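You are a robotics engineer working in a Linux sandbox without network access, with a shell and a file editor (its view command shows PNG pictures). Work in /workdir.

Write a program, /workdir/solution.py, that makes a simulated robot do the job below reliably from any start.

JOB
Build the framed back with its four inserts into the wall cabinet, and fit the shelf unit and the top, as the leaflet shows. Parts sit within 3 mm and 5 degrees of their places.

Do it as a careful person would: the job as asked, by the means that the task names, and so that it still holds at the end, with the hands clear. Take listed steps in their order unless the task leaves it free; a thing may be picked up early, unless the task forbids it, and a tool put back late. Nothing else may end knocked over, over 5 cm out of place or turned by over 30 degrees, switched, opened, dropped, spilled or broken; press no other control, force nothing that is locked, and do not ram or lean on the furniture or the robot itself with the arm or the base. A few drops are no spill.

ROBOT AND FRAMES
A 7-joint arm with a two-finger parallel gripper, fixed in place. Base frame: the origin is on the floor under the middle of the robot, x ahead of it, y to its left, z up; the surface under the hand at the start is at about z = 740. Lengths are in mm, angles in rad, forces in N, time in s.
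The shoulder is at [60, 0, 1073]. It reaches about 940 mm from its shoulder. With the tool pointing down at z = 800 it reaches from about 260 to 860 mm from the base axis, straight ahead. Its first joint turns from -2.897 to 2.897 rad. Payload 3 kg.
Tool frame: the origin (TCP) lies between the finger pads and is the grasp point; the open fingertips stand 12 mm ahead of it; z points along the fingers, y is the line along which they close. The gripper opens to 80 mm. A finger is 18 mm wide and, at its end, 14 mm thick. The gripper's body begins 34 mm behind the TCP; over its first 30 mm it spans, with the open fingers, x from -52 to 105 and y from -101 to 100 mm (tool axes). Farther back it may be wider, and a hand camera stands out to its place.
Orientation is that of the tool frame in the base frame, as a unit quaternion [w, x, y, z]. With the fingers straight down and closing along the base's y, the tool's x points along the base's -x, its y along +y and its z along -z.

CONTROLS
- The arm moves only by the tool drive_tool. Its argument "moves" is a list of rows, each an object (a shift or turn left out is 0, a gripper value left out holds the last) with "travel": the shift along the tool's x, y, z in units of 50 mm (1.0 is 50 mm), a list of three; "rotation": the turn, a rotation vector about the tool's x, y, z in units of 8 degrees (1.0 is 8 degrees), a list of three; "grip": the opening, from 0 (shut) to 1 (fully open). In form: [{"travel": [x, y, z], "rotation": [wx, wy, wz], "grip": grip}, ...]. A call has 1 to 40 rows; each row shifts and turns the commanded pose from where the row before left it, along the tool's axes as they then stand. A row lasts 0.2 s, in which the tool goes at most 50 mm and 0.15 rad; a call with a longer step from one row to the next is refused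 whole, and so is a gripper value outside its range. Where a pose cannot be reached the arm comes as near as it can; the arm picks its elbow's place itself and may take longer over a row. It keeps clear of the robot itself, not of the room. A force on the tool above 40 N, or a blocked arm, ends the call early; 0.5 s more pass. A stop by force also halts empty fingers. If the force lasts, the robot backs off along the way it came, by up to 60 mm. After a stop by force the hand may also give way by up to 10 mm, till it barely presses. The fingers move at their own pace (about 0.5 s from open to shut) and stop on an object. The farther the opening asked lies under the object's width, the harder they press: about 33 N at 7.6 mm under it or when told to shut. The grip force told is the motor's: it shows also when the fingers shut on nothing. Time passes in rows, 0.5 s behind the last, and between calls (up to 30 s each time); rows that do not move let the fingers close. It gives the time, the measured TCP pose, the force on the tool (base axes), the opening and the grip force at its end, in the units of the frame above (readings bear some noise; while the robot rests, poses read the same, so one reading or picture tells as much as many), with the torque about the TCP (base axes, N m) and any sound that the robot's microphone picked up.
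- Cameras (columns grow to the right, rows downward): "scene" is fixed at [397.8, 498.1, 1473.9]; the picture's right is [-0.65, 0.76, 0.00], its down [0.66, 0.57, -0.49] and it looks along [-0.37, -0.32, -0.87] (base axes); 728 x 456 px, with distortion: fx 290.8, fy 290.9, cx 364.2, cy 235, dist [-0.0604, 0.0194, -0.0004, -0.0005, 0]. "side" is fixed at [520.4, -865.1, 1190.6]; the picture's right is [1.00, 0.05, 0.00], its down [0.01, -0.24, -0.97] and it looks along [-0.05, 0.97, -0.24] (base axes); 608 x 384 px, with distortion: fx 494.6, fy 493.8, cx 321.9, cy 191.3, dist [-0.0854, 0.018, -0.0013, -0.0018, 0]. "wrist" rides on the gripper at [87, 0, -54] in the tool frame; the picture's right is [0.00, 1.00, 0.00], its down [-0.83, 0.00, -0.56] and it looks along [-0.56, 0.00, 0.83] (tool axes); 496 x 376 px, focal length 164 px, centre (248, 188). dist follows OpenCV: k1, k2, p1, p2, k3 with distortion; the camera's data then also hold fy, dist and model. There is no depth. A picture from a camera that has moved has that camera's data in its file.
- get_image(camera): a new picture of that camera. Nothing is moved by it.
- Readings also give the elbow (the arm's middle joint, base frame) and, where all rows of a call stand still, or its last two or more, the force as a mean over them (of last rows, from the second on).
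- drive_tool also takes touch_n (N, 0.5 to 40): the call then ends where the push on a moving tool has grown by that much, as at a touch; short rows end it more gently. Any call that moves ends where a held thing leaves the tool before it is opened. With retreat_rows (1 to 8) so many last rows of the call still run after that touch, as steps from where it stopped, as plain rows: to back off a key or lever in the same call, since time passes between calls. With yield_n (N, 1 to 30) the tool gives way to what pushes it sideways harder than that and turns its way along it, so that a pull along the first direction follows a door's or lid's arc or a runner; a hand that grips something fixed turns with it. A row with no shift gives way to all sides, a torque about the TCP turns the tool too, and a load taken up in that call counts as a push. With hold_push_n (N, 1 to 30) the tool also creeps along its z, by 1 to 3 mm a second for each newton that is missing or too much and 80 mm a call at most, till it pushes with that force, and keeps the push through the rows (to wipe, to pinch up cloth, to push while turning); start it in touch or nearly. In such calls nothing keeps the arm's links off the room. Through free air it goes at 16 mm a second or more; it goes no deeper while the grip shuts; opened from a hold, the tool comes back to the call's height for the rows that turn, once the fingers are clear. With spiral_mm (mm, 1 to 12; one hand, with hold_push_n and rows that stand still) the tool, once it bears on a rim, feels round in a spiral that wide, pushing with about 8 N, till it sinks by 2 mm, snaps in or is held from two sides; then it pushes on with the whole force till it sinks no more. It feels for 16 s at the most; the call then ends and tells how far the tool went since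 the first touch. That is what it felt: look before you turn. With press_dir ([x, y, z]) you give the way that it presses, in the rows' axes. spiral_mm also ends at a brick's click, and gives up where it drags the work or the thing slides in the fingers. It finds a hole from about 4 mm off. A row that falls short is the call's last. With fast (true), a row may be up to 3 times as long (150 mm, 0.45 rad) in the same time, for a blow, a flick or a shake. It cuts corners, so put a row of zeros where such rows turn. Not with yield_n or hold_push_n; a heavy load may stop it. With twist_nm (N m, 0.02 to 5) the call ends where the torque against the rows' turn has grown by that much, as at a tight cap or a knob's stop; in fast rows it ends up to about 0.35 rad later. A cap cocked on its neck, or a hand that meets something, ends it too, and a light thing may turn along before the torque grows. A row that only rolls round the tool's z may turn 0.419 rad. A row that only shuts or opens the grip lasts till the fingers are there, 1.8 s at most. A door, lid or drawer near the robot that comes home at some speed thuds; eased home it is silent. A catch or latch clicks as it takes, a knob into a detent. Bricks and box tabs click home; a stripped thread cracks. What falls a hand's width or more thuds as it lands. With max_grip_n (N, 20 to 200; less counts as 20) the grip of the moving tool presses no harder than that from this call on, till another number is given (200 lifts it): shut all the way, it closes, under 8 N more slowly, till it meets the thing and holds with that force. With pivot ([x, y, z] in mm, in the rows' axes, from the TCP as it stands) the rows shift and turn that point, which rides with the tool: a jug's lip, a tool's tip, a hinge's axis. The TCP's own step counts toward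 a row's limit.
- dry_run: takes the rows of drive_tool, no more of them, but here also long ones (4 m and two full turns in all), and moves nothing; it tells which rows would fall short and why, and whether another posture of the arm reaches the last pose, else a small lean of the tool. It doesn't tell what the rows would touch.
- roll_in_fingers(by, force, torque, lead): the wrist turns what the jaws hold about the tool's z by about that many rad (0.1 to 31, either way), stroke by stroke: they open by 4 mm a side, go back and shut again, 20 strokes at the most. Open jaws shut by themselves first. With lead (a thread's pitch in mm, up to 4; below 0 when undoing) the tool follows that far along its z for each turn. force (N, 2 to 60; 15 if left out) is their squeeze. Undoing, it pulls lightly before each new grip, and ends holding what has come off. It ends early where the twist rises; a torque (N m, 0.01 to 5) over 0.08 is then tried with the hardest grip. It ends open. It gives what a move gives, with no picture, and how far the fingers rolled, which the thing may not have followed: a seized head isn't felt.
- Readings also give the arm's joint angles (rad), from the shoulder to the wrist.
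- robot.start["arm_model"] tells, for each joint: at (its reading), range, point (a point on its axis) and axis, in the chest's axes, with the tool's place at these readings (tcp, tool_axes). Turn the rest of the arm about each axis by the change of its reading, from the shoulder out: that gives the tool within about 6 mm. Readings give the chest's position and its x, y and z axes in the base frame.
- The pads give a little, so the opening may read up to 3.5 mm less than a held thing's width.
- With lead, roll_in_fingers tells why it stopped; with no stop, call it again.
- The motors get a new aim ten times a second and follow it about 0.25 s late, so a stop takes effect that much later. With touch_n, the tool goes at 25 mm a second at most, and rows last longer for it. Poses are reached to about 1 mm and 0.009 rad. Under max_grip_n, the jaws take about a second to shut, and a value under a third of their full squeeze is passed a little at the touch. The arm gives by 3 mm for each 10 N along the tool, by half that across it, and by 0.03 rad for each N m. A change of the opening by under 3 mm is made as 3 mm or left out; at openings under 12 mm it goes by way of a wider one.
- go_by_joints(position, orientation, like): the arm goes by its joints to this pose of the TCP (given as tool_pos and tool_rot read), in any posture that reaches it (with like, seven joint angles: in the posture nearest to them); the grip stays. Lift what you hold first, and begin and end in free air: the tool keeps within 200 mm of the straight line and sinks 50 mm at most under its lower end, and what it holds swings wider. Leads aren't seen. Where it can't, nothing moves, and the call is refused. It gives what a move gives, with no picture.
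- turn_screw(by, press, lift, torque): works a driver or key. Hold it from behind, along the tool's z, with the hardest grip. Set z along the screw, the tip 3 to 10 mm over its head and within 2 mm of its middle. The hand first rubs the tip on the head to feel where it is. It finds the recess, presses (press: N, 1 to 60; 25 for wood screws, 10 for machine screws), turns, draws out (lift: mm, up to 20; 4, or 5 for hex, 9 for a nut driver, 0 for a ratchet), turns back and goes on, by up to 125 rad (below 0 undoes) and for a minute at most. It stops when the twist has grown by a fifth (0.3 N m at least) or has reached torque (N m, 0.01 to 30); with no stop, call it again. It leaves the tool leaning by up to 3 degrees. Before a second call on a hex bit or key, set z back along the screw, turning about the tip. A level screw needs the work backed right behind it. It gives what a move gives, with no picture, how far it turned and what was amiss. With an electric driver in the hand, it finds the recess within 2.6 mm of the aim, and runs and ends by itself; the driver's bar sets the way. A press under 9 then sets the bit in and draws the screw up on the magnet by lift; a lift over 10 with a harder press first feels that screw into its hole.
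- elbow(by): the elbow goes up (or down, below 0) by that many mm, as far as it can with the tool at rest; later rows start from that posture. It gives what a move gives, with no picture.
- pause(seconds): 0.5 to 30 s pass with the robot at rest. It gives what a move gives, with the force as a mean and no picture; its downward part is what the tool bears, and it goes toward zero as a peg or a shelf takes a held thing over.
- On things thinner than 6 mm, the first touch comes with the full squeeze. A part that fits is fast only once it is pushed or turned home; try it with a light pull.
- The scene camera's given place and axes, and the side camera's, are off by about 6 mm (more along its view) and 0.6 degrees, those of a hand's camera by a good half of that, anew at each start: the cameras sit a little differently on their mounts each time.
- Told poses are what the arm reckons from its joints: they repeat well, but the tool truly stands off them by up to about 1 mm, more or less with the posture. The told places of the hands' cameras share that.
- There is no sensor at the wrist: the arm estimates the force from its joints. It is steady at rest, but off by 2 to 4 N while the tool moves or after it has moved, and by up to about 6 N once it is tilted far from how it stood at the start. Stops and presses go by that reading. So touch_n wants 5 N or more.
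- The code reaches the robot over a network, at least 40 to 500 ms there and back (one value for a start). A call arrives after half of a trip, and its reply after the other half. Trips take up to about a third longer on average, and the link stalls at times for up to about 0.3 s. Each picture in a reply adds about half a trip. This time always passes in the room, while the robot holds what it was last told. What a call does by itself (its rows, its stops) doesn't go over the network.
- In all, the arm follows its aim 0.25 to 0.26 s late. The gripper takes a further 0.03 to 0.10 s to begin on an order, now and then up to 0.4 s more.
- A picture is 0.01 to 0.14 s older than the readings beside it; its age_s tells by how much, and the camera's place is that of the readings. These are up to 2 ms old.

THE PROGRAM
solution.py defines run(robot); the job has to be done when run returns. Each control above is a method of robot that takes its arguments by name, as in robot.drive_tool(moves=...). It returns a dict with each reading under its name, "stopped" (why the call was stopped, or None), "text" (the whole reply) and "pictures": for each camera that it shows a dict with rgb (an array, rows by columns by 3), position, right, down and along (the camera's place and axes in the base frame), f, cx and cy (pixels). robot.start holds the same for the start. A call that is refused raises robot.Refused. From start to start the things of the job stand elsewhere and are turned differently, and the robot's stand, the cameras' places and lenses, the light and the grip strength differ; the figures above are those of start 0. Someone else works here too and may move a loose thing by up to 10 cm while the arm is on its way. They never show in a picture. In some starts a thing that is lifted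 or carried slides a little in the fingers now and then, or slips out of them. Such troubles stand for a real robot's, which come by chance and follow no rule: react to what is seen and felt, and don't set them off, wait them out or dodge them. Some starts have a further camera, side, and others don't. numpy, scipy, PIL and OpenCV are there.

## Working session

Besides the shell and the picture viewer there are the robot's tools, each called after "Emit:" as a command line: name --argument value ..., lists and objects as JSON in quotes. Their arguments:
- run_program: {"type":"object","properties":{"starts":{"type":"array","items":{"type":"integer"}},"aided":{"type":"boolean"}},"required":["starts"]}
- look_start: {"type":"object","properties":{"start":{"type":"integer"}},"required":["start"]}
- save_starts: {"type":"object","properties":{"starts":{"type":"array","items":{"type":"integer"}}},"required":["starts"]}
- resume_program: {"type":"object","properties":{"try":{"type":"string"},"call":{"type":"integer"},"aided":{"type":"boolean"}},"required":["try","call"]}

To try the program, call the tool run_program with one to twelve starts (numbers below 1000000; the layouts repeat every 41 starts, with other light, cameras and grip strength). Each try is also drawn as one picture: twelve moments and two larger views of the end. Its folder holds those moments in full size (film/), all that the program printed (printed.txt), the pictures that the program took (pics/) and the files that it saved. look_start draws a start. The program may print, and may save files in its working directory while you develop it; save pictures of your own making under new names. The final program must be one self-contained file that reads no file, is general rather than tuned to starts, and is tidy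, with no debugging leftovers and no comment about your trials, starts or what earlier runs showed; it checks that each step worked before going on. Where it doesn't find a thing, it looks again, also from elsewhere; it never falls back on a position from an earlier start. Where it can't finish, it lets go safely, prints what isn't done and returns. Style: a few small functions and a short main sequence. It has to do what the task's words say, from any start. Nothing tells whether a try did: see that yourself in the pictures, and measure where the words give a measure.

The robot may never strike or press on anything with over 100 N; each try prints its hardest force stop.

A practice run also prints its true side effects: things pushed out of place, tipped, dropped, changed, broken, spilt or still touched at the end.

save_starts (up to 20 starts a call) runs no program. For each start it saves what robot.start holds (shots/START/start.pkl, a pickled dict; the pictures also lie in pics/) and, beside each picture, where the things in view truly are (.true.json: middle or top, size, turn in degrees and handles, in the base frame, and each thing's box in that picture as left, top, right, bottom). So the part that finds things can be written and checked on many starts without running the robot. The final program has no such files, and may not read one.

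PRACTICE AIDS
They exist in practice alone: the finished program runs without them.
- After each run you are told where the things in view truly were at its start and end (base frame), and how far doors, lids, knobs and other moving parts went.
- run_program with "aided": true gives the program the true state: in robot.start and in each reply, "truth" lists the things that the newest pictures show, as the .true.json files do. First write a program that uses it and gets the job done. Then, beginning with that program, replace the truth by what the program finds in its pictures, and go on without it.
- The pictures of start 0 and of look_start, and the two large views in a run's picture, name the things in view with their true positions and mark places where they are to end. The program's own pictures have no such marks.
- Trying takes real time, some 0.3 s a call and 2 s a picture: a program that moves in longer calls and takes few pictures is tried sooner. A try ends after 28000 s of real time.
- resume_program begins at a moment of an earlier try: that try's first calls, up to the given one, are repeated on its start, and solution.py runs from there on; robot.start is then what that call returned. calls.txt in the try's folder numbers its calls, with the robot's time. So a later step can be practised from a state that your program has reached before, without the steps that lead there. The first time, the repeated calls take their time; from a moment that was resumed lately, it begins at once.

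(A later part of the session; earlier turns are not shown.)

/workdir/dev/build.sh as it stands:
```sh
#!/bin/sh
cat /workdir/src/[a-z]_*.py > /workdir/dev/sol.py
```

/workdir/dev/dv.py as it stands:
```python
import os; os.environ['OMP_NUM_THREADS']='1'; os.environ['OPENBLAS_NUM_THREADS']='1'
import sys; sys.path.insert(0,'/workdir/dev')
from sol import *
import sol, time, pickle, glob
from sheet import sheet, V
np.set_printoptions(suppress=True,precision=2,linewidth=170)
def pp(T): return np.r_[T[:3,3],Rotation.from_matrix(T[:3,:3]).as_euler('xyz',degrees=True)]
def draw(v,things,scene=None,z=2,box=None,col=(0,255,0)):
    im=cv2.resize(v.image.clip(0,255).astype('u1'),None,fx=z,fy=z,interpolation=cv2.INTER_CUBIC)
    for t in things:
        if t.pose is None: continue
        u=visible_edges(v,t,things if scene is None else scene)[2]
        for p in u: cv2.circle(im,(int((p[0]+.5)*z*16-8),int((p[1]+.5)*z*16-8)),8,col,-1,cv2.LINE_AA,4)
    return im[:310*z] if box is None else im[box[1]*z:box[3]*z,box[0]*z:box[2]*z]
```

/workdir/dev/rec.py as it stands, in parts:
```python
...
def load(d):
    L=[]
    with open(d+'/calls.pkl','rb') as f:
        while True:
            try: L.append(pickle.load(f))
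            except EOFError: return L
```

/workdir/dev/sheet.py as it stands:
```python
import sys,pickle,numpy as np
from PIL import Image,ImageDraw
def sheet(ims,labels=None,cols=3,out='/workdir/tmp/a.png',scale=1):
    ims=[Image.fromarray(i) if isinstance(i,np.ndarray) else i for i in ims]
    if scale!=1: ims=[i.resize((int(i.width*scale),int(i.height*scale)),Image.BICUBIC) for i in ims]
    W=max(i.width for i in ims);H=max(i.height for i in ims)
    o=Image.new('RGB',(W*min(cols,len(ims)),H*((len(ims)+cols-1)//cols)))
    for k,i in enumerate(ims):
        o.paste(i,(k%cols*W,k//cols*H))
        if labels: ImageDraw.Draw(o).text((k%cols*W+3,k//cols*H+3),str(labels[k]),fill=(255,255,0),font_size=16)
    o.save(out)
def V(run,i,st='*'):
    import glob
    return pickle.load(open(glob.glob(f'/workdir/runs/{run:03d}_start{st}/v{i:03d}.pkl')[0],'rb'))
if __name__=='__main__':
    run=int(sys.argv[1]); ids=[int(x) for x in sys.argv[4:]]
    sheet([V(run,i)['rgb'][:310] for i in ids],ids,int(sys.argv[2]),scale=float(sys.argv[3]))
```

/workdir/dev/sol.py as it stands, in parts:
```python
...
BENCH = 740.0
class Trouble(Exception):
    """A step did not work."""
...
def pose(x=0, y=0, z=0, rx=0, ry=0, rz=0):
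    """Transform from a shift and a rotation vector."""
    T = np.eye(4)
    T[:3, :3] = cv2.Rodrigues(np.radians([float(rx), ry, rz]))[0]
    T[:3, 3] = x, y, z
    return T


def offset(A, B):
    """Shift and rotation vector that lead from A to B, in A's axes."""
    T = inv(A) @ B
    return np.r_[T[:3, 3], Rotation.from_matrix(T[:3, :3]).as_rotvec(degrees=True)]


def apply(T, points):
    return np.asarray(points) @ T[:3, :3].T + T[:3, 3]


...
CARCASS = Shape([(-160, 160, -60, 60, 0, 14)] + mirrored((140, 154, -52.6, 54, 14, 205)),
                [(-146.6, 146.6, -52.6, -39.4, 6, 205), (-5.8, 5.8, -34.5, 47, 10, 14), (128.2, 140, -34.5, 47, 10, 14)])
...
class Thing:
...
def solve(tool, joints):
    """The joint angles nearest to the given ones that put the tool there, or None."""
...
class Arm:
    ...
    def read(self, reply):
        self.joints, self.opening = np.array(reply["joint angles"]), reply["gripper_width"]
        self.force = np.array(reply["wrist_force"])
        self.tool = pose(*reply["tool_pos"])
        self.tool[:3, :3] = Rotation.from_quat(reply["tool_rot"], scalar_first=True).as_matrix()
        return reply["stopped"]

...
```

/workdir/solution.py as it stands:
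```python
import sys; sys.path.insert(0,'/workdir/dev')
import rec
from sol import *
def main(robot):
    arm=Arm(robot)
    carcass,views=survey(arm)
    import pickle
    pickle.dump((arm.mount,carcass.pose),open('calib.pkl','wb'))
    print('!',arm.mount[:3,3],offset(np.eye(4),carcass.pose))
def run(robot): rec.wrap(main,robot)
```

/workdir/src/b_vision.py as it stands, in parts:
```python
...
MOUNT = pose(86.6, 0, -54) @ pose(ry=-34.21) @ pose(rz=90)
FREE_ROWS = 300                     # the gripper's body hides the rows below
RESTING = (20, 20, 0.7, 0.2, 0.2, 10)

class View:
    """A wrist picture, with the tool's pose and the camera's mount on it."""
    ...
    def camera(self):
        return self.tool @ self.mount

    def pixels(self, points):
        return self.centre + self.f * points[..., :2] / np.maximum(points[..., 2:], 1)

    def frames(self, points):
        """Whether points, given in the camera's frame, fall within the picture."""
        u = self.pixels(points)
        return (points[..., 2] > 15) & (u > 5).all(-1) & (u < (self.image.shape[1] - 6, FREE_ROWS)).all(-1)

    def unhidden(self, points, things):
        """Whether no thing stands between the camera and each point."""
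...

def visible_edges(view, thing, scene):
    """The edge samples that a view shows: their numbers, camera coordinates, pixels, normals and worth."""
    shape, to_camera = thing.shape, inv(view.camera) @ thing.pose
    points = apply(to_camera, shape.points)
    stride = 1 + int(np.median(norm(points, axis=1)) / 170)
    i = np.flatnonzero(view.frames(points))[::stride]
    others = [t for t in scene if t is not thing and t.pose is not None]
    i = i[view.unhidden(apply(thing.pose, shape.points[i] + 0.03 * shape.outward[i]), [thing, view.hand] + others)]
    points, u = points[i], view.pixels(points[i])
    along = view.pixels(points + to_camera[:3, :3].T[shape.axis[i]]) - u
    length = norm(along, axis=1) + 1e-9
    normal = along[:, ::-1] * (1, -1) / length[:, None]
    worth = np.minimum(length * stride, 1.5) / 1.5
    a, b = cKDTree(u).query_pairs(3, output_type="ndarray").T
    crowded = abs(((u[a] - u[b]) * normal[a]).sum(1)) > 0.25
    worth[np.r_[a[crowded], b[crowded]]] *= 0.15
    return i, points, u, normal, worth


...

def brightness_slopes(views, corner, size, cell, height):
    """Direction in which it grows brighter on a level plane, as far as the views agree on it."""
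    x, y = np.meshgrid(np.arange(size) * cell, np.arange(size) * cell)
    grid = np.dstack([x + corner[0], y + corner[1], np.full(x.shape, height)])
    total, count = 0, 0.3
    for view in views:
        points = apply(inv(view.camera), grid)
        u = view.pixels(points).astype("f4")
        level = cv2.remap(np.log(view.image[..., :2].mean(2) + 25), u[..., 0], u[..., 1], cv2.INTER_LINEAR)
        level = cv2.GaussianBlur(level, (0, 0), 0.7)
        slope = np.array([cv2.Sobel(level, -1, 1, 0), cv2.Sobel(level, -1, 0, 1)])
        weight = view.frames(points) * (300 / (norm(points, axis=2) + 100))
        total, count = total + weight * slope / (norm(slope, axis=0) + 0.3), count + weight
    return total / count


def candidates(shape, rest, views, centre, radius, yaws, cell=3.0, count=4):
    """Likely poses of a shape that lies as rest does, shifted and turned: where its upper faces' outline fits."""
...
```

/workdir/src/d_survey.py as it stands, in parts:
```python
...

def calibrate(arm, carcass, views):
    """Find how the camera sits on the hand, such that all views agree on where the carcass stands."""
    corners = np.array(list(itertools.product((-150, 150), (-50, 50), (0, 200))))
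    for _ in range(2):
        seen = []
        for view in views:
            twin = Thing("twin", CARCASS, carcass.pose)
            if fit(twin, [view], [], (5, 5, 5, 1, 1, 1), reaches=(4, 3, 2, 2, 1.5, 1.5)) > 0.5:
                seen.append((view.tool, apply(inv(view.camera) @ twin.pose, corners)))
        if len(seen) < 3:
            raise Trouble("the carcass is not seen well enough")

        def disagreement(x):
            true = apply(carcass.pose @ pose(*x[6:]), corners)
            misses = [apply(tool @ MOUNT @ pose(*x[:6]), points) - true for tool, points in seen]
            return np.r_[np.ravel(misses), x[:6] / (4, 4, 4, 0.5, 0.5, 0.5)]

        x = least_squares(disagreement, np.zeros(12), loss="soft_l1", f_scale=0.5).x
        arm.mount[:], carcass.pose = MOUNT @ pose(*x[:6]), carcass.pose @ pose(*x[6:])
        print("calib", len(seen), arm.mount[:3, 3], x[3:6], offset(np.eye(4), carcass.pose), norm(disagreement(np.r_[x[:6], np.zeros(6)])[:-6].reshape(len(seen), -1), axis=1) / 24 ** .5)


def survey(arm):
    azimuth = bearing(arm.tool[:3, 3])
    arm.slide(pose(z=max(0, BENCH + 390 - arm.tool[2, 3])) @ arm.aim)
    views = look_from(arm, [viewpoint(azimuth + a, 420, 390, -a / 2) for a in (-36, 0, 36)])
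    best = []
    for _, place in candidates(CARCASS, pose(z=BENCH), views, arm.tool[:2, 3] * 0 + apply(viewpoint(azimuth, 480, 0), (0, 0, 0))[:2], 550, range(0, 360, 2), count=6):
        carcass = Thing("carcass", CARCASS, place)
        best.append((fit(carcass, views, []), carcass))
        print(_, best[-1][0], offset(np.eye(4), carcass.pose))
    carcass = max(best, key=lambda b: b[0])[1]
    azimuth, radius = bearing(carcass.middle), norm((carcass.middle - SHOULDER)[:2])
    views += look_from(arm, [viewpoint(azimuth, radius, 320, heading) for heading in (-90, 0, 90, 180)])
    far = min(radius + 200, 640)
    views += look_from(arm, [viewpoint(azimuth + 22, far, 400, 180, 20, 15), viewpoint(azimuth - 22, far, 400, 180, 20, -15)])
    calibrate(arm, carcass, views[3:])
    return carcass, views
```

```bash
cd /workdir/runs; for d in 010_*; do echo $d; grep -v '#' $d/log.txt; done; cat 010_start5/log.txt | grep '#' | grep -v picture
```

```text
010_start1
0.5464035087719298 0.8198586442195801 [334.11 314.9  739.72   0.12   0.12 -37.91]
0.5235087719298246 0.47209438650273905 [335.08 313.97 739.08  -0.37  -0.44 141.92]
0.3815789473684211 0.36685512790308383 [289.12 351.23 739.89  -0.11  -0.04 -39.48]
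0.38087719298245615 0.25582143863432766 [286.72 352.06 739.76   0.25   0.09 140.05]
0.37666666666666665 0.5249239314674209 [310.02 334.04 738.49   0.08   0.01 -38.08]
0.37429824561403513 0.2694663379019559 [307.99 335.08 739.44   0.17  -0.27 141.92]
calib 3 [ 85.92  -3.52 -29.23] [-0.09  0.87 -1.64] [335.1  315.5  715.33  -0.16   0.19 -36.18] [0.98 0.91 1.26]
calib 4 [ 89.84  -4.01 -36.87] [-0.37  0.95 -1.26] [333.85 311.97 723.34  -0.51   0.08 -36.47] [1.59 2.35 1.74 0.75]
! [ 89.84  -4.01 -36.87] [333.85 311.97 723.34  -0.51   0.08 -36.47]
real 19 s, waiting 16 s, 28 calls
010_start2
0.4257017543859649 0.5379284956729148 [538.42 394.73 738.27  -0.4   -0.18 132.66]
0.4235964912280702 0.6434262105164243 [537.73 393.77 738.24  -0.07  -0.3  -46.88]
0.30912280701754385 0.33425070338579727 [513.21 420.23 740.09   0.04  -0.13 -45.97]
0.30622807017543857 0.41264947129477425 [456.32 321.1  740.76  -0.14  -0.01 -45.69]
0.30543859649122806 0.35915334232866203 [456.89 320.62 740.4   -0.19   0.08 134.16]
0.29894736842105263 0.37370539573692846 [576.47 355.57 738.85   0.14   0.1  -45.7 ]
calib 5 [ 88.31  -2.2  -56.98] [0.35 0.05 0.42] [537.66 395.66 737.83  -0.05  -0.22 -47.24] [0.82 4.89 1.54 0.34 0.64]
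calib 6 [ 89.67  -2.42 -59.96] [ 0.29 -0.04  0.34] [536.42 396.4  740.7    0.02  -0.05 -47.26] [0.3  0.16 0.22 0.22 0.73 0.1 ]
! [ 89.67  -2.42 -59.96] [536.42 396.4  740.7    0.02  -0.05 -47.26]
real 18 s, waiting 15 s, 28 calls
010_start3
0.5132456140350877 0.6714292927113572 [453.4  242.62 737.6    0.19  -0.08 -49.68]
0.4929824561403509 0.4624796744171108 [453.3  243.15 738.1    0.1   -0.26 130.17]
0.3587719298245614 0.4841040623792797 [470.16 223.17 737.79   0.02   0.02 -49.91]
0.3574561403508772 0.2733082195952004 [437.36 261.93 738.27   0.21   0.06 130.14]
0.35271929824561404 0.39849747282709463 [433.57 264.9  739.2    0.11   0.13 -50.01]
0.34508771929824567 0.3296695755052852 [469.54 222.55 738.77  -0.13  -0.11 130.02]
calib 4 [ 85.79  -0.32 -56.7 ] [ 0.04  0.12 -0.47] [457.04 242.72 739.32   0.41  -0.28 -48.94] [1.92 0.45 0.63 4.41]
calib 4 [ 86.39  -0.87 -54.15] [-0.1  -0.04  0.  ] [457.6  242.71 736.24   0.17   0.13 -49.42] [0.92 0.41 0.21 0.17]
! [ 86.39  -0.87 -54.15] [457.6  242.71 736.24   0.17   0.13 -49.42]
real 19 s, waiting 16 s, 28 calls
010_start5
0.4794736842105263 0.5822772600805476 [340.39 409.63 736.87  -0.08  -0.05 136.45]
0.47263157894736846 0.3722635949255451 [340.13 408.6  738.5    0.01  -0.07 -43.86]
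0.34728070175438597 0.2578545527606108 [575.78 590.87 739.82  -0.01  -0.07  79.68]
0.3404385964912281 0.2445660435694173 [575.6  591.87 739.04  -0.01   0.01 -99.99]
0.3342982456140351 0.2883196305190419 [323.11 421.96 740.37   0.11  -0.16 -44.31]
0.3269298245614035 0.31845802350411273 [323.69 422.77 740.27  -0.13  -0.17 135.92]
calib 3 [ 85.87   3.08 -53.97] [ 0.26 -0.42  0.07] [338.78 411.12 736.85  -0.25  -0.41 136.2 ] [0.81 0.75 0.69]
calib 4 [ 84.78   2.31 -57.54] [ 0.73 -0.27  0.02] [337.68 409.93 737.95  -0.36   0.13 136.2 ] [1.75 0.63 2.2  0.8 ]
! [ 84.78   2.31 -57.54] [337.68 409.93 737.95  -0.36   0.13 136.2 ]
real 18 s, waiting 15 s, 28 calls
  #1 drive t=0.8 p=[428.0, 216.2, 1129.7] F=[-0.8, -1.1, -1.2] w=80.0 
  #2 go_by t=2.7 p=[478.1, -41.0, 1130.5] F=[-0.1, 1.2, -2.2] w=80.0 
  #5 go_by t=5.7 p=[422.1, 213.7, 1130.0] F=[-1.4, 0.0, -1.6] w=80.0 
  #8 go_by t=8.8 p=[227.5, 384.8, 1130.0] F=[-0.4, -0.8, -0.8] w=80.0 
  #11 go_by t=14.1 p=[340.7, 409.5, 1059.7] F=[-1.3, -0.3, -1.4] w=80.0 
  #14 go_by t=18.1 p=[340.3, 409.6, 1060.4] F=[-1.5, 0.8, -0.8] w=80.0 
  #17 go_by t=22.2 p=[339.9, 409.9, 1060.3] F=[-0.8, 1.2, -1.1] w=80.0 
  #20 go_by t=26.3 p=[340.1, 409.8, 1060.4] F=[-0.5, 2.2, -2.1] w=80.0 
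  #23 go_by t=29.9 p=[197.8, 624.9, 1140.3] F=[-1.9, -0.3, -0.3] w=80.0 
  #26 go_by t=33.5 p=[593.3, 353.2, 1139.1] F=[-0.5, -0.7, 0.2] w=80.0 
```

```bash
cd /workdir/src; python - <<'EOF'
p='b_vision.py'; s=open(p).read()
a=s.index('def visible_edges'); b=s.index('def brightness_slopes')
s=s[:a]+'''class Edges:
    """The samples of a thing's edges that a view shows, and how they move in it as the thing moves in a frame."""

    def __init__(self, view, thing, scene, frame):
        shape, to_camera = thing.shape, inv(view.camera) @ thing.pose
        points = apply(to_camera, shape.points)
        stride = 1 + int(np.median(norm(points, axis=1)) / 170)
        i = np.flatnonzero(view.frames(points))[::stride]
        screens = [thing, view.hand] + [t for t in scene if t is not thing]
        i = i[view.unhidden(apply(thing.pose, shape.points[i] + 0.03 * shape.outward[i]), screens)]
        self.view, self.edge, self.pixels, points = view, shape.edge[i], view.pixels(points[i]), points[i]
        along = view.pixels(points + to_camera[:3, :3].T[shape.axis[i]]) - self.pixels
        length = norm(along, axis=1) + 1e-9
        self.normal = along[:, ::-1] * (1, -1) / length[:, None]
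        self.worth = np.minimum(length * stride / 1.5, 1)
        a, b = cKDTree(self.pixels).query_pairs(3, output_type="ndarray").T
        crowded = abs(((self.pixels[a] - self.pixels[b]) * self.normal[a]).sum(1)) > 0.25
        self.worth[np.r_[a[crowded], b[crowded]]] *= 0.15
        depth, to_frame = points[:, 2:], inv(frame) @ view.camera
        slope = view.f / depth * np.c_[self.normal, -(self.normal * points[:, :2] / depth).sum(1)]
        outward = shape.outward[i] @ thing.pose[:3, :3].T
        self.darker = np.sign((slope @ view.camera[:2, :3].T * outward[:, :2]).sum(1)) * (abs(outward[:, 2]) > 0.5)
        slope = slope @ to_frame[:3, :3].T
        self.jacobian = np.c_[slope, np.radians(np.cross(apply(to_frame, points), slope))]

    def steps(self, reach):
        """Size and contrast of the picture's steps along each normal, every half pixel up to reach + 0.5.

        A level face is brighter than what lies beside it, so a step the other way counts for less.
        """
        across, profile = np.arange(-reach - 1, reach + 1.1, 0.5)[:, None] * self.normal[:, None], 0
        for side in (-1.2, 0, 1.2):
            at = ((self.pixels + side * self.normal[:, ::-1] * (1, -1))[:, None] + across).astype("f4")
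            profile = profile + cv2.remap(self.view.image, at[..., 0], at[..., 1], cv2.INTER_CUBIC) / 3
        change = profile[:, 2:] - profile[:, :-2]
        size = norm(change, axis=2)
        wrong_way = change.sum(2) * self.darker[:, None] > 0
        return size, size / (norm(profile[:, 1:-1], axis=2) + 50) * np.where(wrong_way, 0.35, 1)

    def errors(self, reach=2):
        """How far along each normal the nearest clear step lies, and how distinct it is (0 to 1)."""
        size, contrast = self.steps(reach)
        at = np.arange(-reach, reach + 0.1, 0.5)
        contrast = contrast[:, 1:-1] * (size[:, 1:-1] >= size[:, :-2]) * (size[:, 1:-1] > size[:, 2:])
        row, k = np.arange(len(size)), (contrast * np.exp(-2 * (at / reach) ** 2)).argmax(1)
        before, peak, after = size[row, k], size[row, k + 1], size[row, k + 2]
        between_samples = 0.25 * (before - after) / np.minimum(before - 2 * peak + after, -1e-6)
        return at[k] + between_samples.clip(-0.5, 0.5), (contrast[row, k] / 0.08 - 0.25).clip(0, 1)


def vote(sets, sigma):
    """The shift, of about sigma at most, that lays the most edge samples on steps in the pictures."""
    jacobian, worth = np.concatenate([e.jacobian for e in sets]), np.concatenate([e.worth for e in sets])
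    reach = int(min(24, 2.5 * norm(jacobian * sigma, axis=1).max())) + 1
    table = np.concatenate([e.steps(reach)[1] for e in sets])
    table = worth[:, None] * table / (table + 0.15)
    table[:, (0, -1)] = 0
    rows, dice = np.arange(len(table))[::1 + len(table) // 500], np.random.default_rng(0)
    best = np.zeros((1, 6))
    for spread, count in ((1, 3000), (0.3, 30), (0.1, 30), (0.04, 20)):
        tries = np.r_[best, np.repeat(best, count, 0) + spread * dice.normal(size=(len(best) * count, 6))]
        cells = (2 * (tries * sigma) @ jacobian[rows].T + 2 * reach + 1.5).astype(int).clip(0, table.shape[1] - 1)
        merit = table[rows, cells].sum(1) * (1 - 0.004 * np.square(tries).sum(1))
        best = tries[np.argsort(-merit)[:30]]
    return best[0] * sigma


def fit(thing, views, scene, sigma=RESTING, frame=None):
    """Move a thing's model onto its edges in the views; sigma tells how far off it may be along the frame's axes.

    Returns the share of its visible edges that the pictures confirm.
    """
    start, shift, score = thing.pose, np.zeros(6), 0
    frame = pose(*thing.middle) if frame is None else frame
    for turn in range(5):
        sets = [e for e in (Edges(view, thing, scene, frame) for view in views) if len(e.edge)]
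        if not sets:
            return 0
        if turn == 0:
            shift = vote(sets, np.array(sigma))
        else:
            stiffness = np.diag(1 / np.square(sigma))
            pull, confirmed = -stiffness @ shift, 0
            for e in sets:
                error, distinct = e.errors()
                variance = 0.25 ** 2 + 0.1 ** 2 * np.bincount(e.edge, e.worth * distinct)[e.edge]
                weight = e.worth * distinct ** 2 / variance / (1 + (error * turn / 1.6) ** 2) ** 2
                stiffness += e.jacobian.T @ (e.jacobian * weight[:, None])
                pull += e.jacobian.T @ (weight * error)
                confirmed += (e.worth * distinct / (1 + (error / 0.7) ** 4)).sum()
            shift += np.linalg.solve(stiffness, pull)
            score = confirmed / (3 + sum(e.worth.sum() for e in sets))
        thing.pose = frame @ pose(*shift) @ inv(frame) @ start
    return score


'''+s[b:]
s=s.replace("RESTING = (20, 20, 0.7, 0.2, 0.2, 10)","RESTING = (3, 3, 0.7, 0.15, 0.15, 1.5)")
open(p,'w').write(s)
p='d_survey.py'; s=open(p).read()
s=s.replace("""    for _ in range(2):
        seen""","""    for sigma in ((5, 5, 4, 0.4, 0.4, 0.6), (2, 2, 2, 0.3, 0.3, 0.3)):
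        seen""").replace("[], (5, 5, 5, 1, 1, 1), reaches=(4, 3, 2, 2, 1.5, 1.5)) > 0.5","[], sigma) > 0.5")
open(p,'w').write(s)
p='../dev/dv.py'; s=open(p).read()
s=s.replace("visible_edges(v,t,things if scene is None else scene)[2]","Edges(v,t,things if scene is None else scene,np.eye(4)).pixels")
s+='''
import rec
def views_of(d,mount=None,idx=False):
    L=rec.load(glob.glob('/workdir/runs/'+d)[0]); out={}; mount=MOUNT.copy() if mount is None else mount
    for n,(name,kw,r) in enumerate(L):
        if isinstance(r,str): continue
        if name=='get_image' and kw['camera']=='wrist': out[n]=View(r['pictures']['wrist'],last['tool_pos'],last['gripper_width'],mount)
        elif 'tool_pos' in r: last=r
    return out if idx else list(out.values())
'''
open(p,'w').write(s)
EOF
../dev/build.sh; cd ../dev; cat > t4.py <<'EOF'
from dv import *
class A: pass
for d in sys.argv[1:]:
    views=views_of(d); arm=A(); arm.mount=views[0].mount; t0=time.time()
    best=[]
    for s,place in candidates(CARCASS,pose(z=BENCH),views[:3],views[1].tool[:2,3],550,range(0,360,2),count=4):
        c=Thing('c',CARCASS,place); best.append((fit(c,views[:3],[]),c))
    c=max(best,key=lambda b:b[0])[1]; print(d,np.array([b[0] for b in best]),pp(c.pose),time.time()-t0)
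    calibrate(arm,c,views[3:]); print(time.time()-t0)
EOF
python t4.py 010_start1 010_start2 010_start3 010_start5
```

```text
010_start1 [0.82 0.44 0.48 0.5 ] [334.16 314.88 739.38   0.1    0.11 -37.92] 1.5049090385437012
calib 6 [ 87.16   1.55 -59.16] [ 0.62  0.13 -0.05] [329.14 314.3  745.68  -0.01   0.08 -37.86] [0.56 0.73 0.74 0.78 1.68 1.95]
calib 6 [ 87.09   1.37 -55.06] [ 0.68  0.19 -0.19] [329.21 314.04 741.36  -0.05   0.07 -37.75] [0.48 0.67 0.7  0.73 1.07 1.45]
2.181832790374756
010_start2 [0.49 0.66 0.44 0.36] [538.05 395.81 736.87   0.14  -0.12 -47.18] 1.2110514640808105
calib 6 [ 89.36  -2.54 -57.26] [ 0.31 -0.    0.27] [536.47 396.49 738.32   0.08  -0.05 -47.14] [0.19 0.26 0.29 0.38 0.93 2.06]
calib 6 [ 89.59  -2.25 -59.03] [ 0.28 -0.04  0.29] [536.31 396.61 739.95   0.06  -0.02 -47.21] [0.25 0.1  0.17 0.25 0.28 0.19]
1.8681225776672363
010_start3 [0.74 0.5  0.39 0.37] [454.06 243.11 736.61  -0.14   0.02 -49.85] 1.238438606262207
calib 6 [ 85.13  -1.22 -59.52] [ 0.09 -0.13  0.36] [457.78 242.62 741.43   0.02   0.13 -49.75] [0.22 0.23 0.2  0.38 0.4  3.44]
calib 6 [ 84.59  -0.84 -59.56] [ 0.19 -0.24  0.46] [457.76 242.65 741.49   0.02   0.11 -49.89] [0.38 0.38 0.32 0.45 0.82 1.63]
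1.910752534866333
010_start5 [0.57 0.41 0.23 0.21] [339.94 409.63 738.37   0.18   0.09 136.56] 1.3287701606750488
calib 6 [ 89.62   0.91 -60.14] [ 0.37 -0.06  0.01] [335.57 407.82 740.84   0.02   0.09 136.37] [1.11 0.28 0.14 0.19 0.84 0.48]
calib 6 [ 89.44   0.84 -59.82] [ 0.41 -0.05 -0.  ] [335.63 407.81 740.29  -0.04   0.05 136.39] [0.18 0.18 0.09 0.12 0.32 0.42]
2.0363337993621826
```

```bash
cd /workdir/dev; cat > t5.py <<'EOF'
from dv import *
d=sys.argv[1]
views=views_of(d); m=views[0].mount
m[:]=MOUNT@pose(rx=.18,ry=.12,rz=-.11); m[:3,3]=[89.81,1.63,-53.76]
T=pose(328.8,314,740.5,rz=-37.85); ims=[]
for v in views:
    c=Thing('c',CARCASS,T); q=fit(c,[v],[],(3,3,3,.5,.5,.5)); print('%.2f'%q,offset(T,c.pose),offset(v.camera,T@inv(c.pose)@v.camera)); ims.append(draw(v,[c],z=2))
sheet(ims[3:],cols=2,scale=.9)
L=rec.load(glob.glob('/workdir/runs/'+d)[0])
for i,(n,kw,r) in enumerate(L):
    if n=='get_image':
        p=r['pictures']['wrist']; v=View(p,L[i-1][2]['tool_pos'],80,MOUNT); print(np.array(p['position'])-v.camera[:3,3],p.get('age_s'))
EOF
python t5.py 010_start1
```

```text
0.86 [-0.48  1.32 -1.47  0.39 -0.03 -0.34] [ 0.93  5.38 -0.41  0.28 -0.03 -0.43]
0.91 [-0.33  0.27  0.17 -0.09  0.11  0.02] [-0.   -1.   -0.58 -0.13 -0.06 -0.01]
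0.90 [ 0.14  0.27 -0.12 -0.04  0.    0.01] [ 0.03 -0.47 -0.38 -0.04  0.    0.01]
0.86 [ 0.27  0.26 -0.   -0.11 -0.15  0.06] [-0.86  0.79  0.23  0.16  0.05  0.1 ]
0.91 [ 0.06  0.47 -0.3  -0.02  0.02  0.04] [ 0.23 -0.37 -0.57 -0.02 -0.04  0.02]
0.90 [ 0.14  0.45 -0.13 -0.07  0.18 -0.  ] [ 0.95  1.28  0.36  0.18 -0.06 -0.04]
0.86 [ 0.05  0.12 -0.2  -0.06  0.13  0.02] [-0.83  0.65  0.05  0.07  0.09  0.09]
0.70 [-0.71  1.39  3.38  0.09 -0.04 -0.08] [-0.35  0.26  3.73 -0.06 -0.04 -0.1 ]
0.75 [1.86 1.65 3.96 0.1  0.06 0.18] [-0.05  1.21  4.53 -0.02  0.04  0.21]
[ 1.52 -0.44 -1.26] 0.036
[ 1.33 -0.67 -1.67] 0.048
[ 1.39 -0.34 -1.49] 0.04
[ 1.4  -0.64 -1.62] 0.03
[ 1.43 -0.52 -1.31] 0.044
[ 1.39 -0.61 -1.4 ] 0.045
[ 1.53 -0.52 -1.51] 0.019
[ 1.4  -0.47 -1.49] 0.032
[ 1.33 -0.45 -1.15] 0.03
```

View /workdir/tmp/a.png

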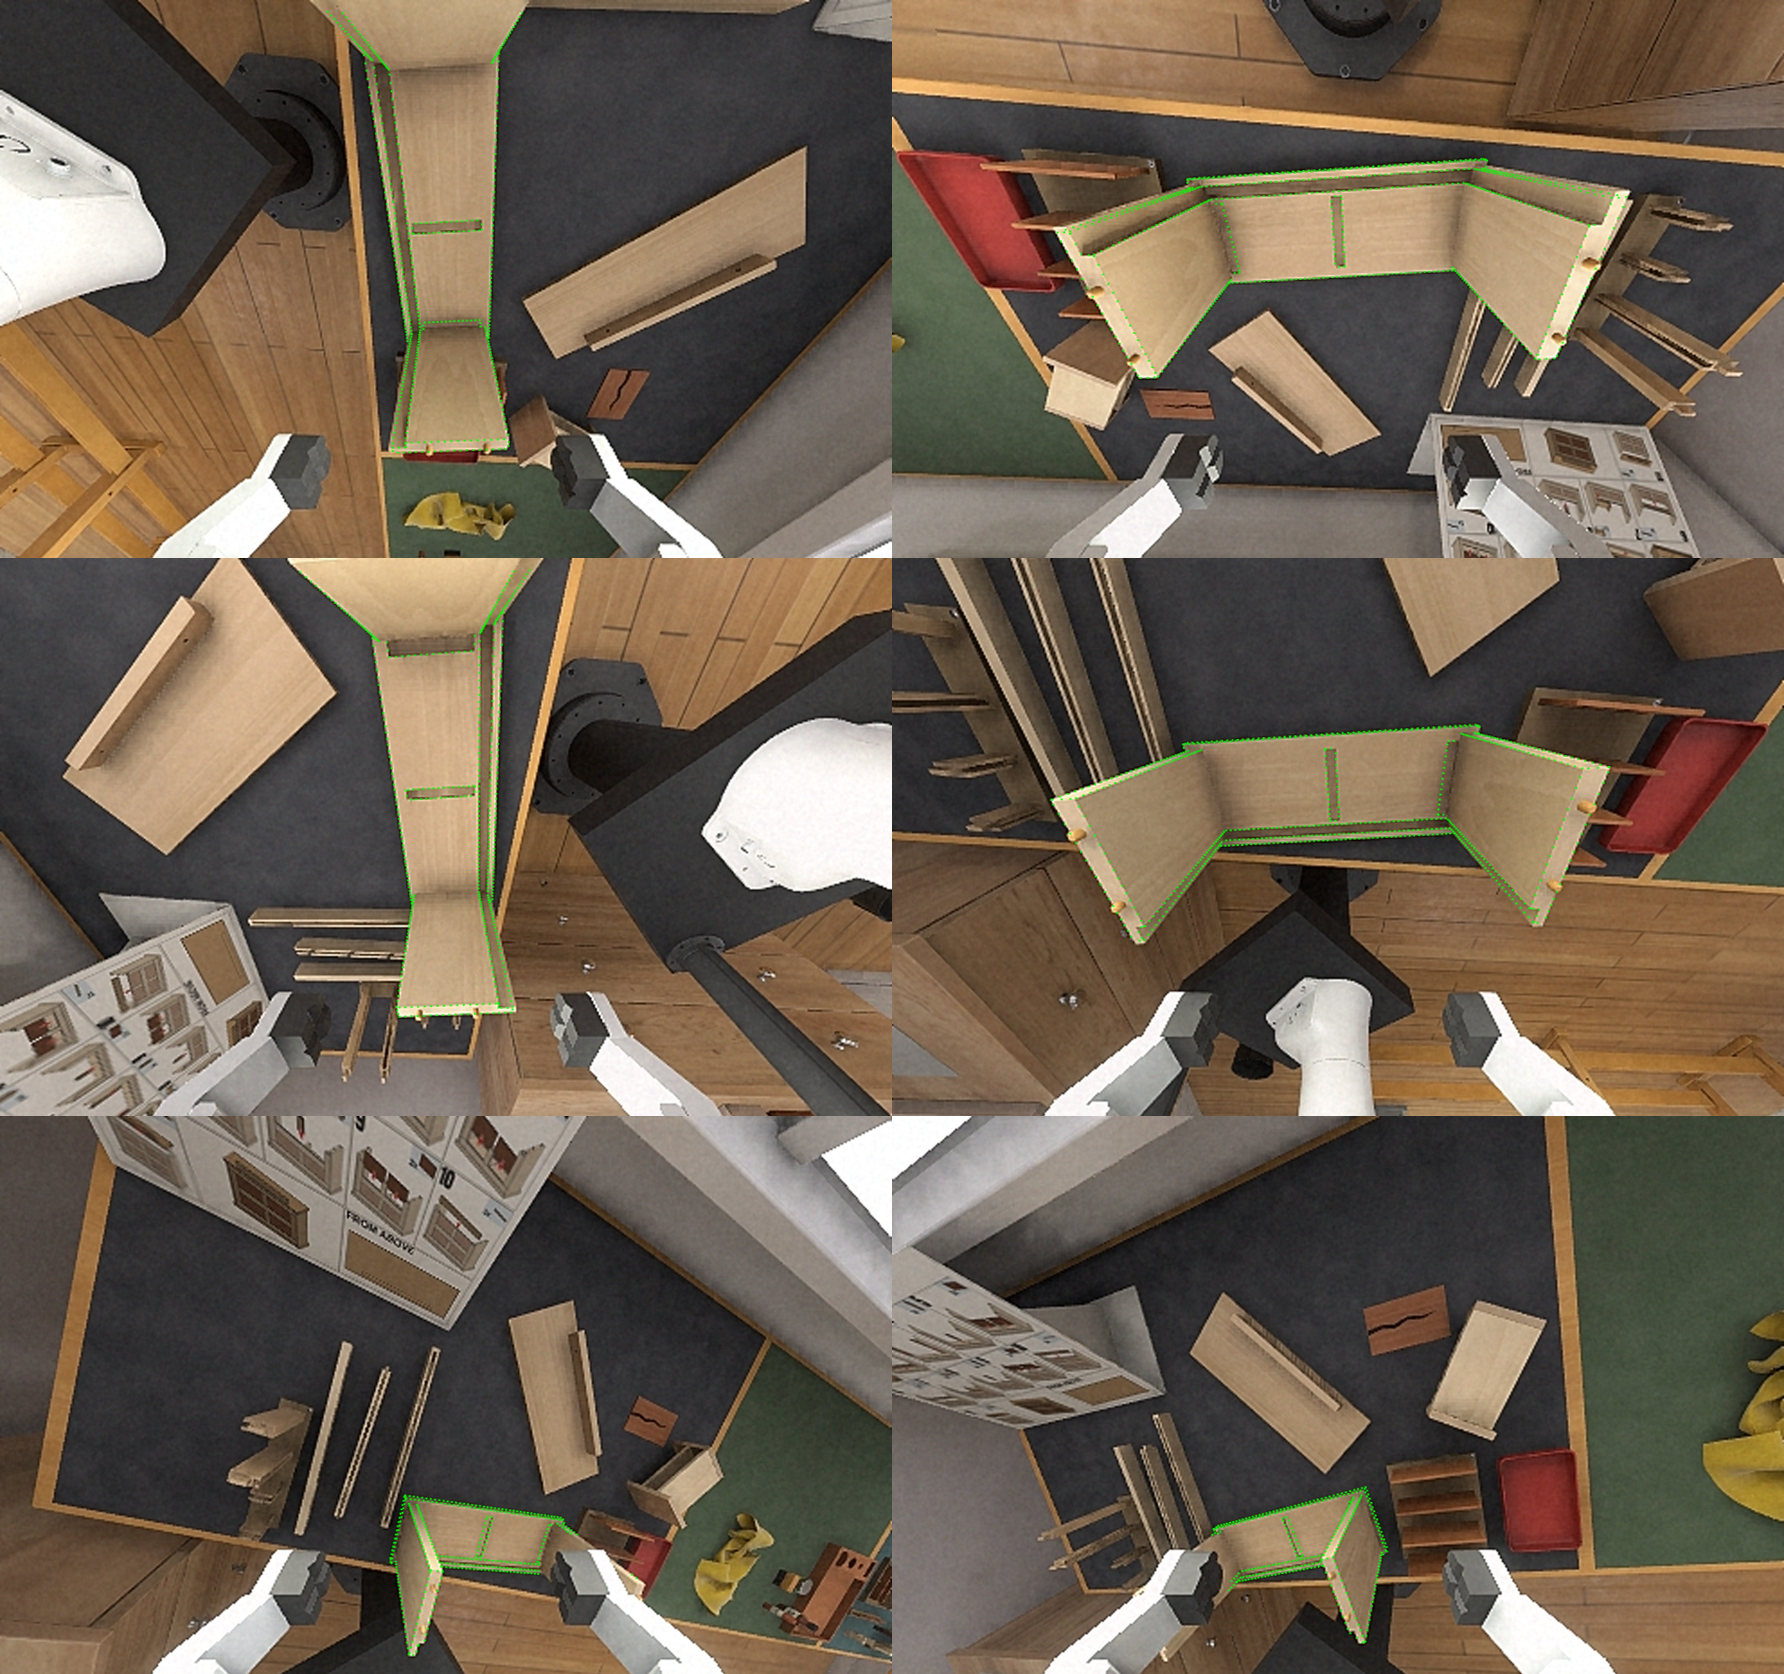

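```bash
cd /workdir/dev; cat > t6.py <<'EOF'
from dv import *
class A: pass
for d in sys.argv[1:]:
    views=views_of(d); arm=A(); m=arm.mount=views[0].mount
    c=Thing('c',CARCASS,candidates(CARCASS,pose(z=BENCH),views[:3],views[1].tool[:2,3],550,range(0,360,2),count=1)[0][1])
    best=[]
    for T in (c.pose,c.pose@pose(rz=180)):
        c=Thing('c',CARCASS,T); best.append((fit(c,views[:3],[]),c))
    c=max(best,key=lambda b:b[0])[1]
    calibrate(arm,c,views[3:7]); raw=[v.image for v in views]
    for gam,useb in ((1,0),(1,1),(1.5,1),(2.2,1),(2.2,0)):
        for v,r in zip(views,raw): v.image=(255*(r/255)**gam).astype('f4')
        b=0
        for it in range(6):
            Js=[];E=[];W=[]
            for v in views:
                e=Edges(v,c,[],c.pose); e2=Edges(v,c,[],v.camera); err,dist=e.errors()
                at=lambda k:cv2.remap(r0,*(e.pixels+k*e.normal).astype('f4').T[:,None],cv2.INTER_LINEAR)[0].mean(1)
                r0=raw[views.index(v)]; a0,a1=at(-2),at(2); con=(a0-a1)/(a0+a1)
                err=err-b*con
                w=e.worth*dist**2/(.25**2+.1**2*np.bincount(e.edge,e.worth*dist)[e.edge])/(1+(err/.5)**2)**2
                Js.append(np.c_[e.jacobian,-e2.jacobian,con*useb]);E.append(err);W.append(w)
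            J,E,W=map(np.concatenate,(Js,E,W)); H=J.T@(J*W[:,None])+np.diag([0]*6+[1e-2]*3+[1]*3+[1e-3]); x=np.linalg.solve(H,J.T@(W*E))
            c.pose=c.pose@pose(*x[:6]); m[:]=m@pose(*x[6:12]); b+=x[12]
        print(d,gam,'b %.2f rms %.3f'%(b,np.sqrt((W*E**2).sum()/W.sum())),m[:3,3],offset(MOUNT,m)[3:],pp(c.pose))
    print(np.sqrt(np.diag(inv(H))))
EOF
python t6.py 010_start1 010_start2 010_start3 010_start5 | grep -v calib
```

```text
010_start1 1 b 0.00 rms 0.178 [ 89.66   1.49 -53.68] [ 0.21  0.13 -0.09] [329.08 314.16 740.2   -0.04   0.01 -37.84]
010_start1 1 b 0.02 rms 0.178 [ 89.69   1.48 -53.67] [ 0.21  0.13 -0.09] [329.08 314.16 740.19  -0.03   0.01 -37.84]
010_start1 1.5 b -0.02 rms 0.182 [ 89.7    1.5  -53.65] [ 0.21  0.13 -0.1 ] [329.08 314.17 740.16  -0.03   0.01 -37.83]
010_start1 2.2 b -0.08 rms 0.186 [ 89.7    1.51 -53.64] [ 0.21  0.13 -0.1 ] [329.09 314.17 740.15  -0.02   0.01 -37.83]
010_start1 2.2 b 0.00 rms 0.186 [ 89.74   1.52 -53.56] [ 0.2   0.13 -0.1 ] [329.08 314.17 740.05  -0.02   0.01 -37.83]
[ 0.05  0.05  0.34  0.02  0.02  0.02  0.09  0.24  0.28  0.02  0.01  0.01 31.62]Traceback (most recent call last):
  File "/workdir/dev/t6.py", line 17, in <module>
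    e=Edges(v,c,[],c.pose); e2=Edges(v,c,[],v.camera); err,dist=e.errors()
                                                                ~~~~~~~~^^
  File "/workdir/dev/sol.py", line 212, in errors
    size, contrast = self.steps(reach)
                     ~~~~~~~~~~^^^^^^^
  File "/workdir/dev/sol.py", line 204, in steps
    profile = profile + cv2.remap(self.view.image, at[..., 0], at[..., 1], cv2.INTER_CUBIC) / 3
                        ~~~~~~~~~^^^^^^^^^^^^^^^^^^^^^^^^^^^^^^^^^^^^^^^^^^^^^^^^^^^^^^^^^^
cv2.error: OpenCV(4.12.0) /io/opencv/modules/imgproc/src/imgwarp.cpp:1703: error: (-215:Assertion failed) !_map1.empty() in function 'remap'
```

```bash
cd /workdir/src; python - <<'EOF'
p='b_vision.py'; s=open(p).read()
a=s.index('    def errors(self'); b=s.index('def vote')
s=s[:a]+'''    def errors(self, tolerance=0.4, reach=2):
        """How far along each normal the nearest clear step lies, its weight, and how far it confirms the sample."""
        size, contrast = self.steps(reach)
        at = np.arange(-reach, reach + 0.1, 0.5)
        contrast = contrast[:, 1:-1] * (size[:, 1:-1] >= size[:, :-2]) * (size[:, 1:-1] > size[:, 2:])
        row, k = np.arange(len(size)), (contrast * np.exp(-2 * (at / reach) ** 2)).argmax(1)
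        before, peak, after = size[row, k], size[row, k + 1], size[row, k + 2]
        error = at[k] + (0.25 * (before - after) / np.minimum(before - 2 * peak + after, -1e-6)).clip(-0.5, 0.5)
        distinct = (contrast[row, k] / 0.08 - 0.25).clip(0, 1)
        variance = 0.25 ** 2 + 0.1 ** 2 * np.bincount(self.edge, self.worth * distinct)[self.edge]
        weight = self.worth * distinct ** 2 / variance / (1 + (error / tolerance) ** 2) ** 2
        return error, weight, self.worth * distinct / (1 + (error / 0.7) ** 4)


'''+s[b:]
a=s.index('            pull, confirmed = '); b=s.index('        thing.pose = frame @')
s=s[:a]+'''            jacobian = np.concatenate([e.jacobian for e in sets])
            error, weight, confirmed = np.hstack([e.errors(1.6 / turn) for e in sets])
            shift += np.linalg.solve(prior + jacobian.T * weight @ jacobian, jacobian.T @ (weight * error) - prior @ shift)
            score = confirmed.sum() / (3 + sum(e.worth.sum() for e in sets))
'''+s[b:]
s=s.replace("            stiffness = np.diag(1 / np.square(sigma))\n","").replace("    start, shift, score = thing.pose, np.zeros(6), 0\n","    start, shift, score, prior = thing.pose, np.zeros(6), 0, np.diag(1 / np.square(sigma))\n")
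open(p,'w').write(s)
p='d_survey.py'; s=open(p).read()
a=s.index('def calibrate'); b=s.index('def survey')
s=s[:a]+'''def calibrate(arm, carcass, views):
    """Find how the camera sits on the hand, such that all views agree on where the carcass stands."""
    for sigma in ((5, 5, 4, 0.4, 0.4, 0.6), (1.5, 1.5, 1.5, 0.2, 0.2, 0.2), (0.5, 0.5, 0.5, 0.1, 0.1, 0.1)):
        seen = []
        for view in views:
            twin = Thing("twin", CARCASS, carcass.pose)
            if fit(twin, [view], [], sigma) > 0.45:
                edges = Edges(view, twin, [], twin.pose)
                seen.append((view.tool, inv(view.camera) @ twin.pose, edges.jacobian, *edges.errors()[:2]))
        if len(seen) < 4:
            raise Trouble("the carcass is not seen well enough")

        def disagreement(x):
            mount, place = MOUNT @ pose(*x[:6]), carcass.pose @ pose(*x[6:])
            misses = [np.sqrt(weight) * (jacobian @ offset(tool @ mount @ relative, place) - error)
                      for tool, relative, jacobian, error, weight in seen]
            return np.r_[*misses, x[:6] / (4, 4, 4, 0.4, 0.4, 0.4), (place[2, 3] - BENCH) / 2]

        x = least_squares(disagreement, np.zeros(12), loss="soft_l1", f_scale=0.4).x
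        arm.mount[:], carcass.pose = MOUNT @ pose(*x[:6]), carcass.pose @ pose(*x[6:])
        print("calib", len(seen), arm.mount[:3, 3], x[3:6], offset(np.eye(4), carcass.pose), norm(disagreement(np.r_[x[:6], np.zeros(6)])))


'''+s[b:]
s=s.replace("calibrate(arm, carcass, views[3:])","calibrate(arm, carcass, views)")
open(p,'w').write(s)
EOF
../dev/build.sh; cd ../dev; sed -i 's/calibrate(arm,c,views\[3:7\])/calibrate(arm,c,views)/; s/err,dist=e.errors()/err,w,_=e.errors()/; /w=e.worth\*dist/d' t6.py;  sed -i 's/for gam,useb in .*/for gam,useb in ((1,0),(1,1),(2.2,1)):/' t6.py; python t6.py 010_start1 010_start2 010_start3 010_start5
```

```text
calib 9 [ 89.67   1.54 -53.41] [ 0.21  0.12 -0.08] [329.08 314.19 739.93  -0.02   0.02 -37.85] 18.317700712275506
calib 9 [ 89.66   1.54 -53.55] [ 0.21  0.12 -0.08] [329.08 314.18 740.06  -0.03   0.02 -37.85] 16.733333079255484
calib 9 [ 89.68   1.51 -53.63] [ 0.21  0.13 -0.09] [329.09 314.16 740.14  -0.03   0.02 -37.84] 13.741641273846174
010_start1 1 b 0.00 rms 0.155 [ 89.68   1.47 -53.75] [ 0.21  0.14 -0.09] [329.09 314.16 740.27  -0.04   0.01 -37.84]
010_start1 1 b 0.01 rms 0.155 [ 89.69   1.47 -53.74] [ 0.21  0.14 -0.09] [329.08 314.16 740.26  -0.04   0.01 -37.84]
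010_start1 2.2 b -0.05 rms 0.161 [ 89.76   1.49 -53.57] [ 0.2   0.13 -0.1 ] [329.09 314.17 740.09  -0.03   0.01 -37.83]
[0.05 0.05 0.35 0.02 0.02 0.02 0.09 0.25 0.29 0.02 0.01 0.01 0.04]
calib 8 [ 90.07  -2.4  -58.97] [ 0.21 -0.02  0.32] [536.27 396.53 739.98   0.05  -0.03 -47.25] 14.381531772897926
calib 8 [ 90.04  -2.41 -59.3 ] [ 0.22 -0.02  0.32] [536.27 396.52 740.29   0.05  -0.03 -47.25] 13.620283213515226
calib 8 [ 90.04  -2.42 -59.27] [ 0.22 -0.02  0.32] [536.27 396.51 740.26   0.04  -0.03 -47.25] 13.282397426984216Traceback (most recent call last):
  File "/workdir/dev/t6.py", line 17, in <module>
    e=Edges(v,c,[],c.pose); e2=Edges(v,c,[],v.camera); err,w,_=e.errors()
                                                               ~~~~~~~~^^
  File "/workdir/dev/sol.py", line 212, in errors
    size, contrast = self.steps(reach)
                     ~~~~~~~~~~^^^^^^^
  File "/workdir/dev/sol.py", line 204, in steps
    profile = profile + cv2.remap(self.view.image, at[..., 0], at[..., 1], cv2.INTER_CUBIC) / 3
                        ~~~~~~~~~^^^^^^^^^^^^^^^^^^^^^^^^^^^^^^^^^^^^^^^^^^^^^^^^^^^^^^^^^^
cv2.error: OpenCV(4.12.0) /io/opencv/modules/imgproc/src/imgwarp.cpp:1703: error: (-215:Assertion failed) !_map1.empty() in function 'remap'
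```

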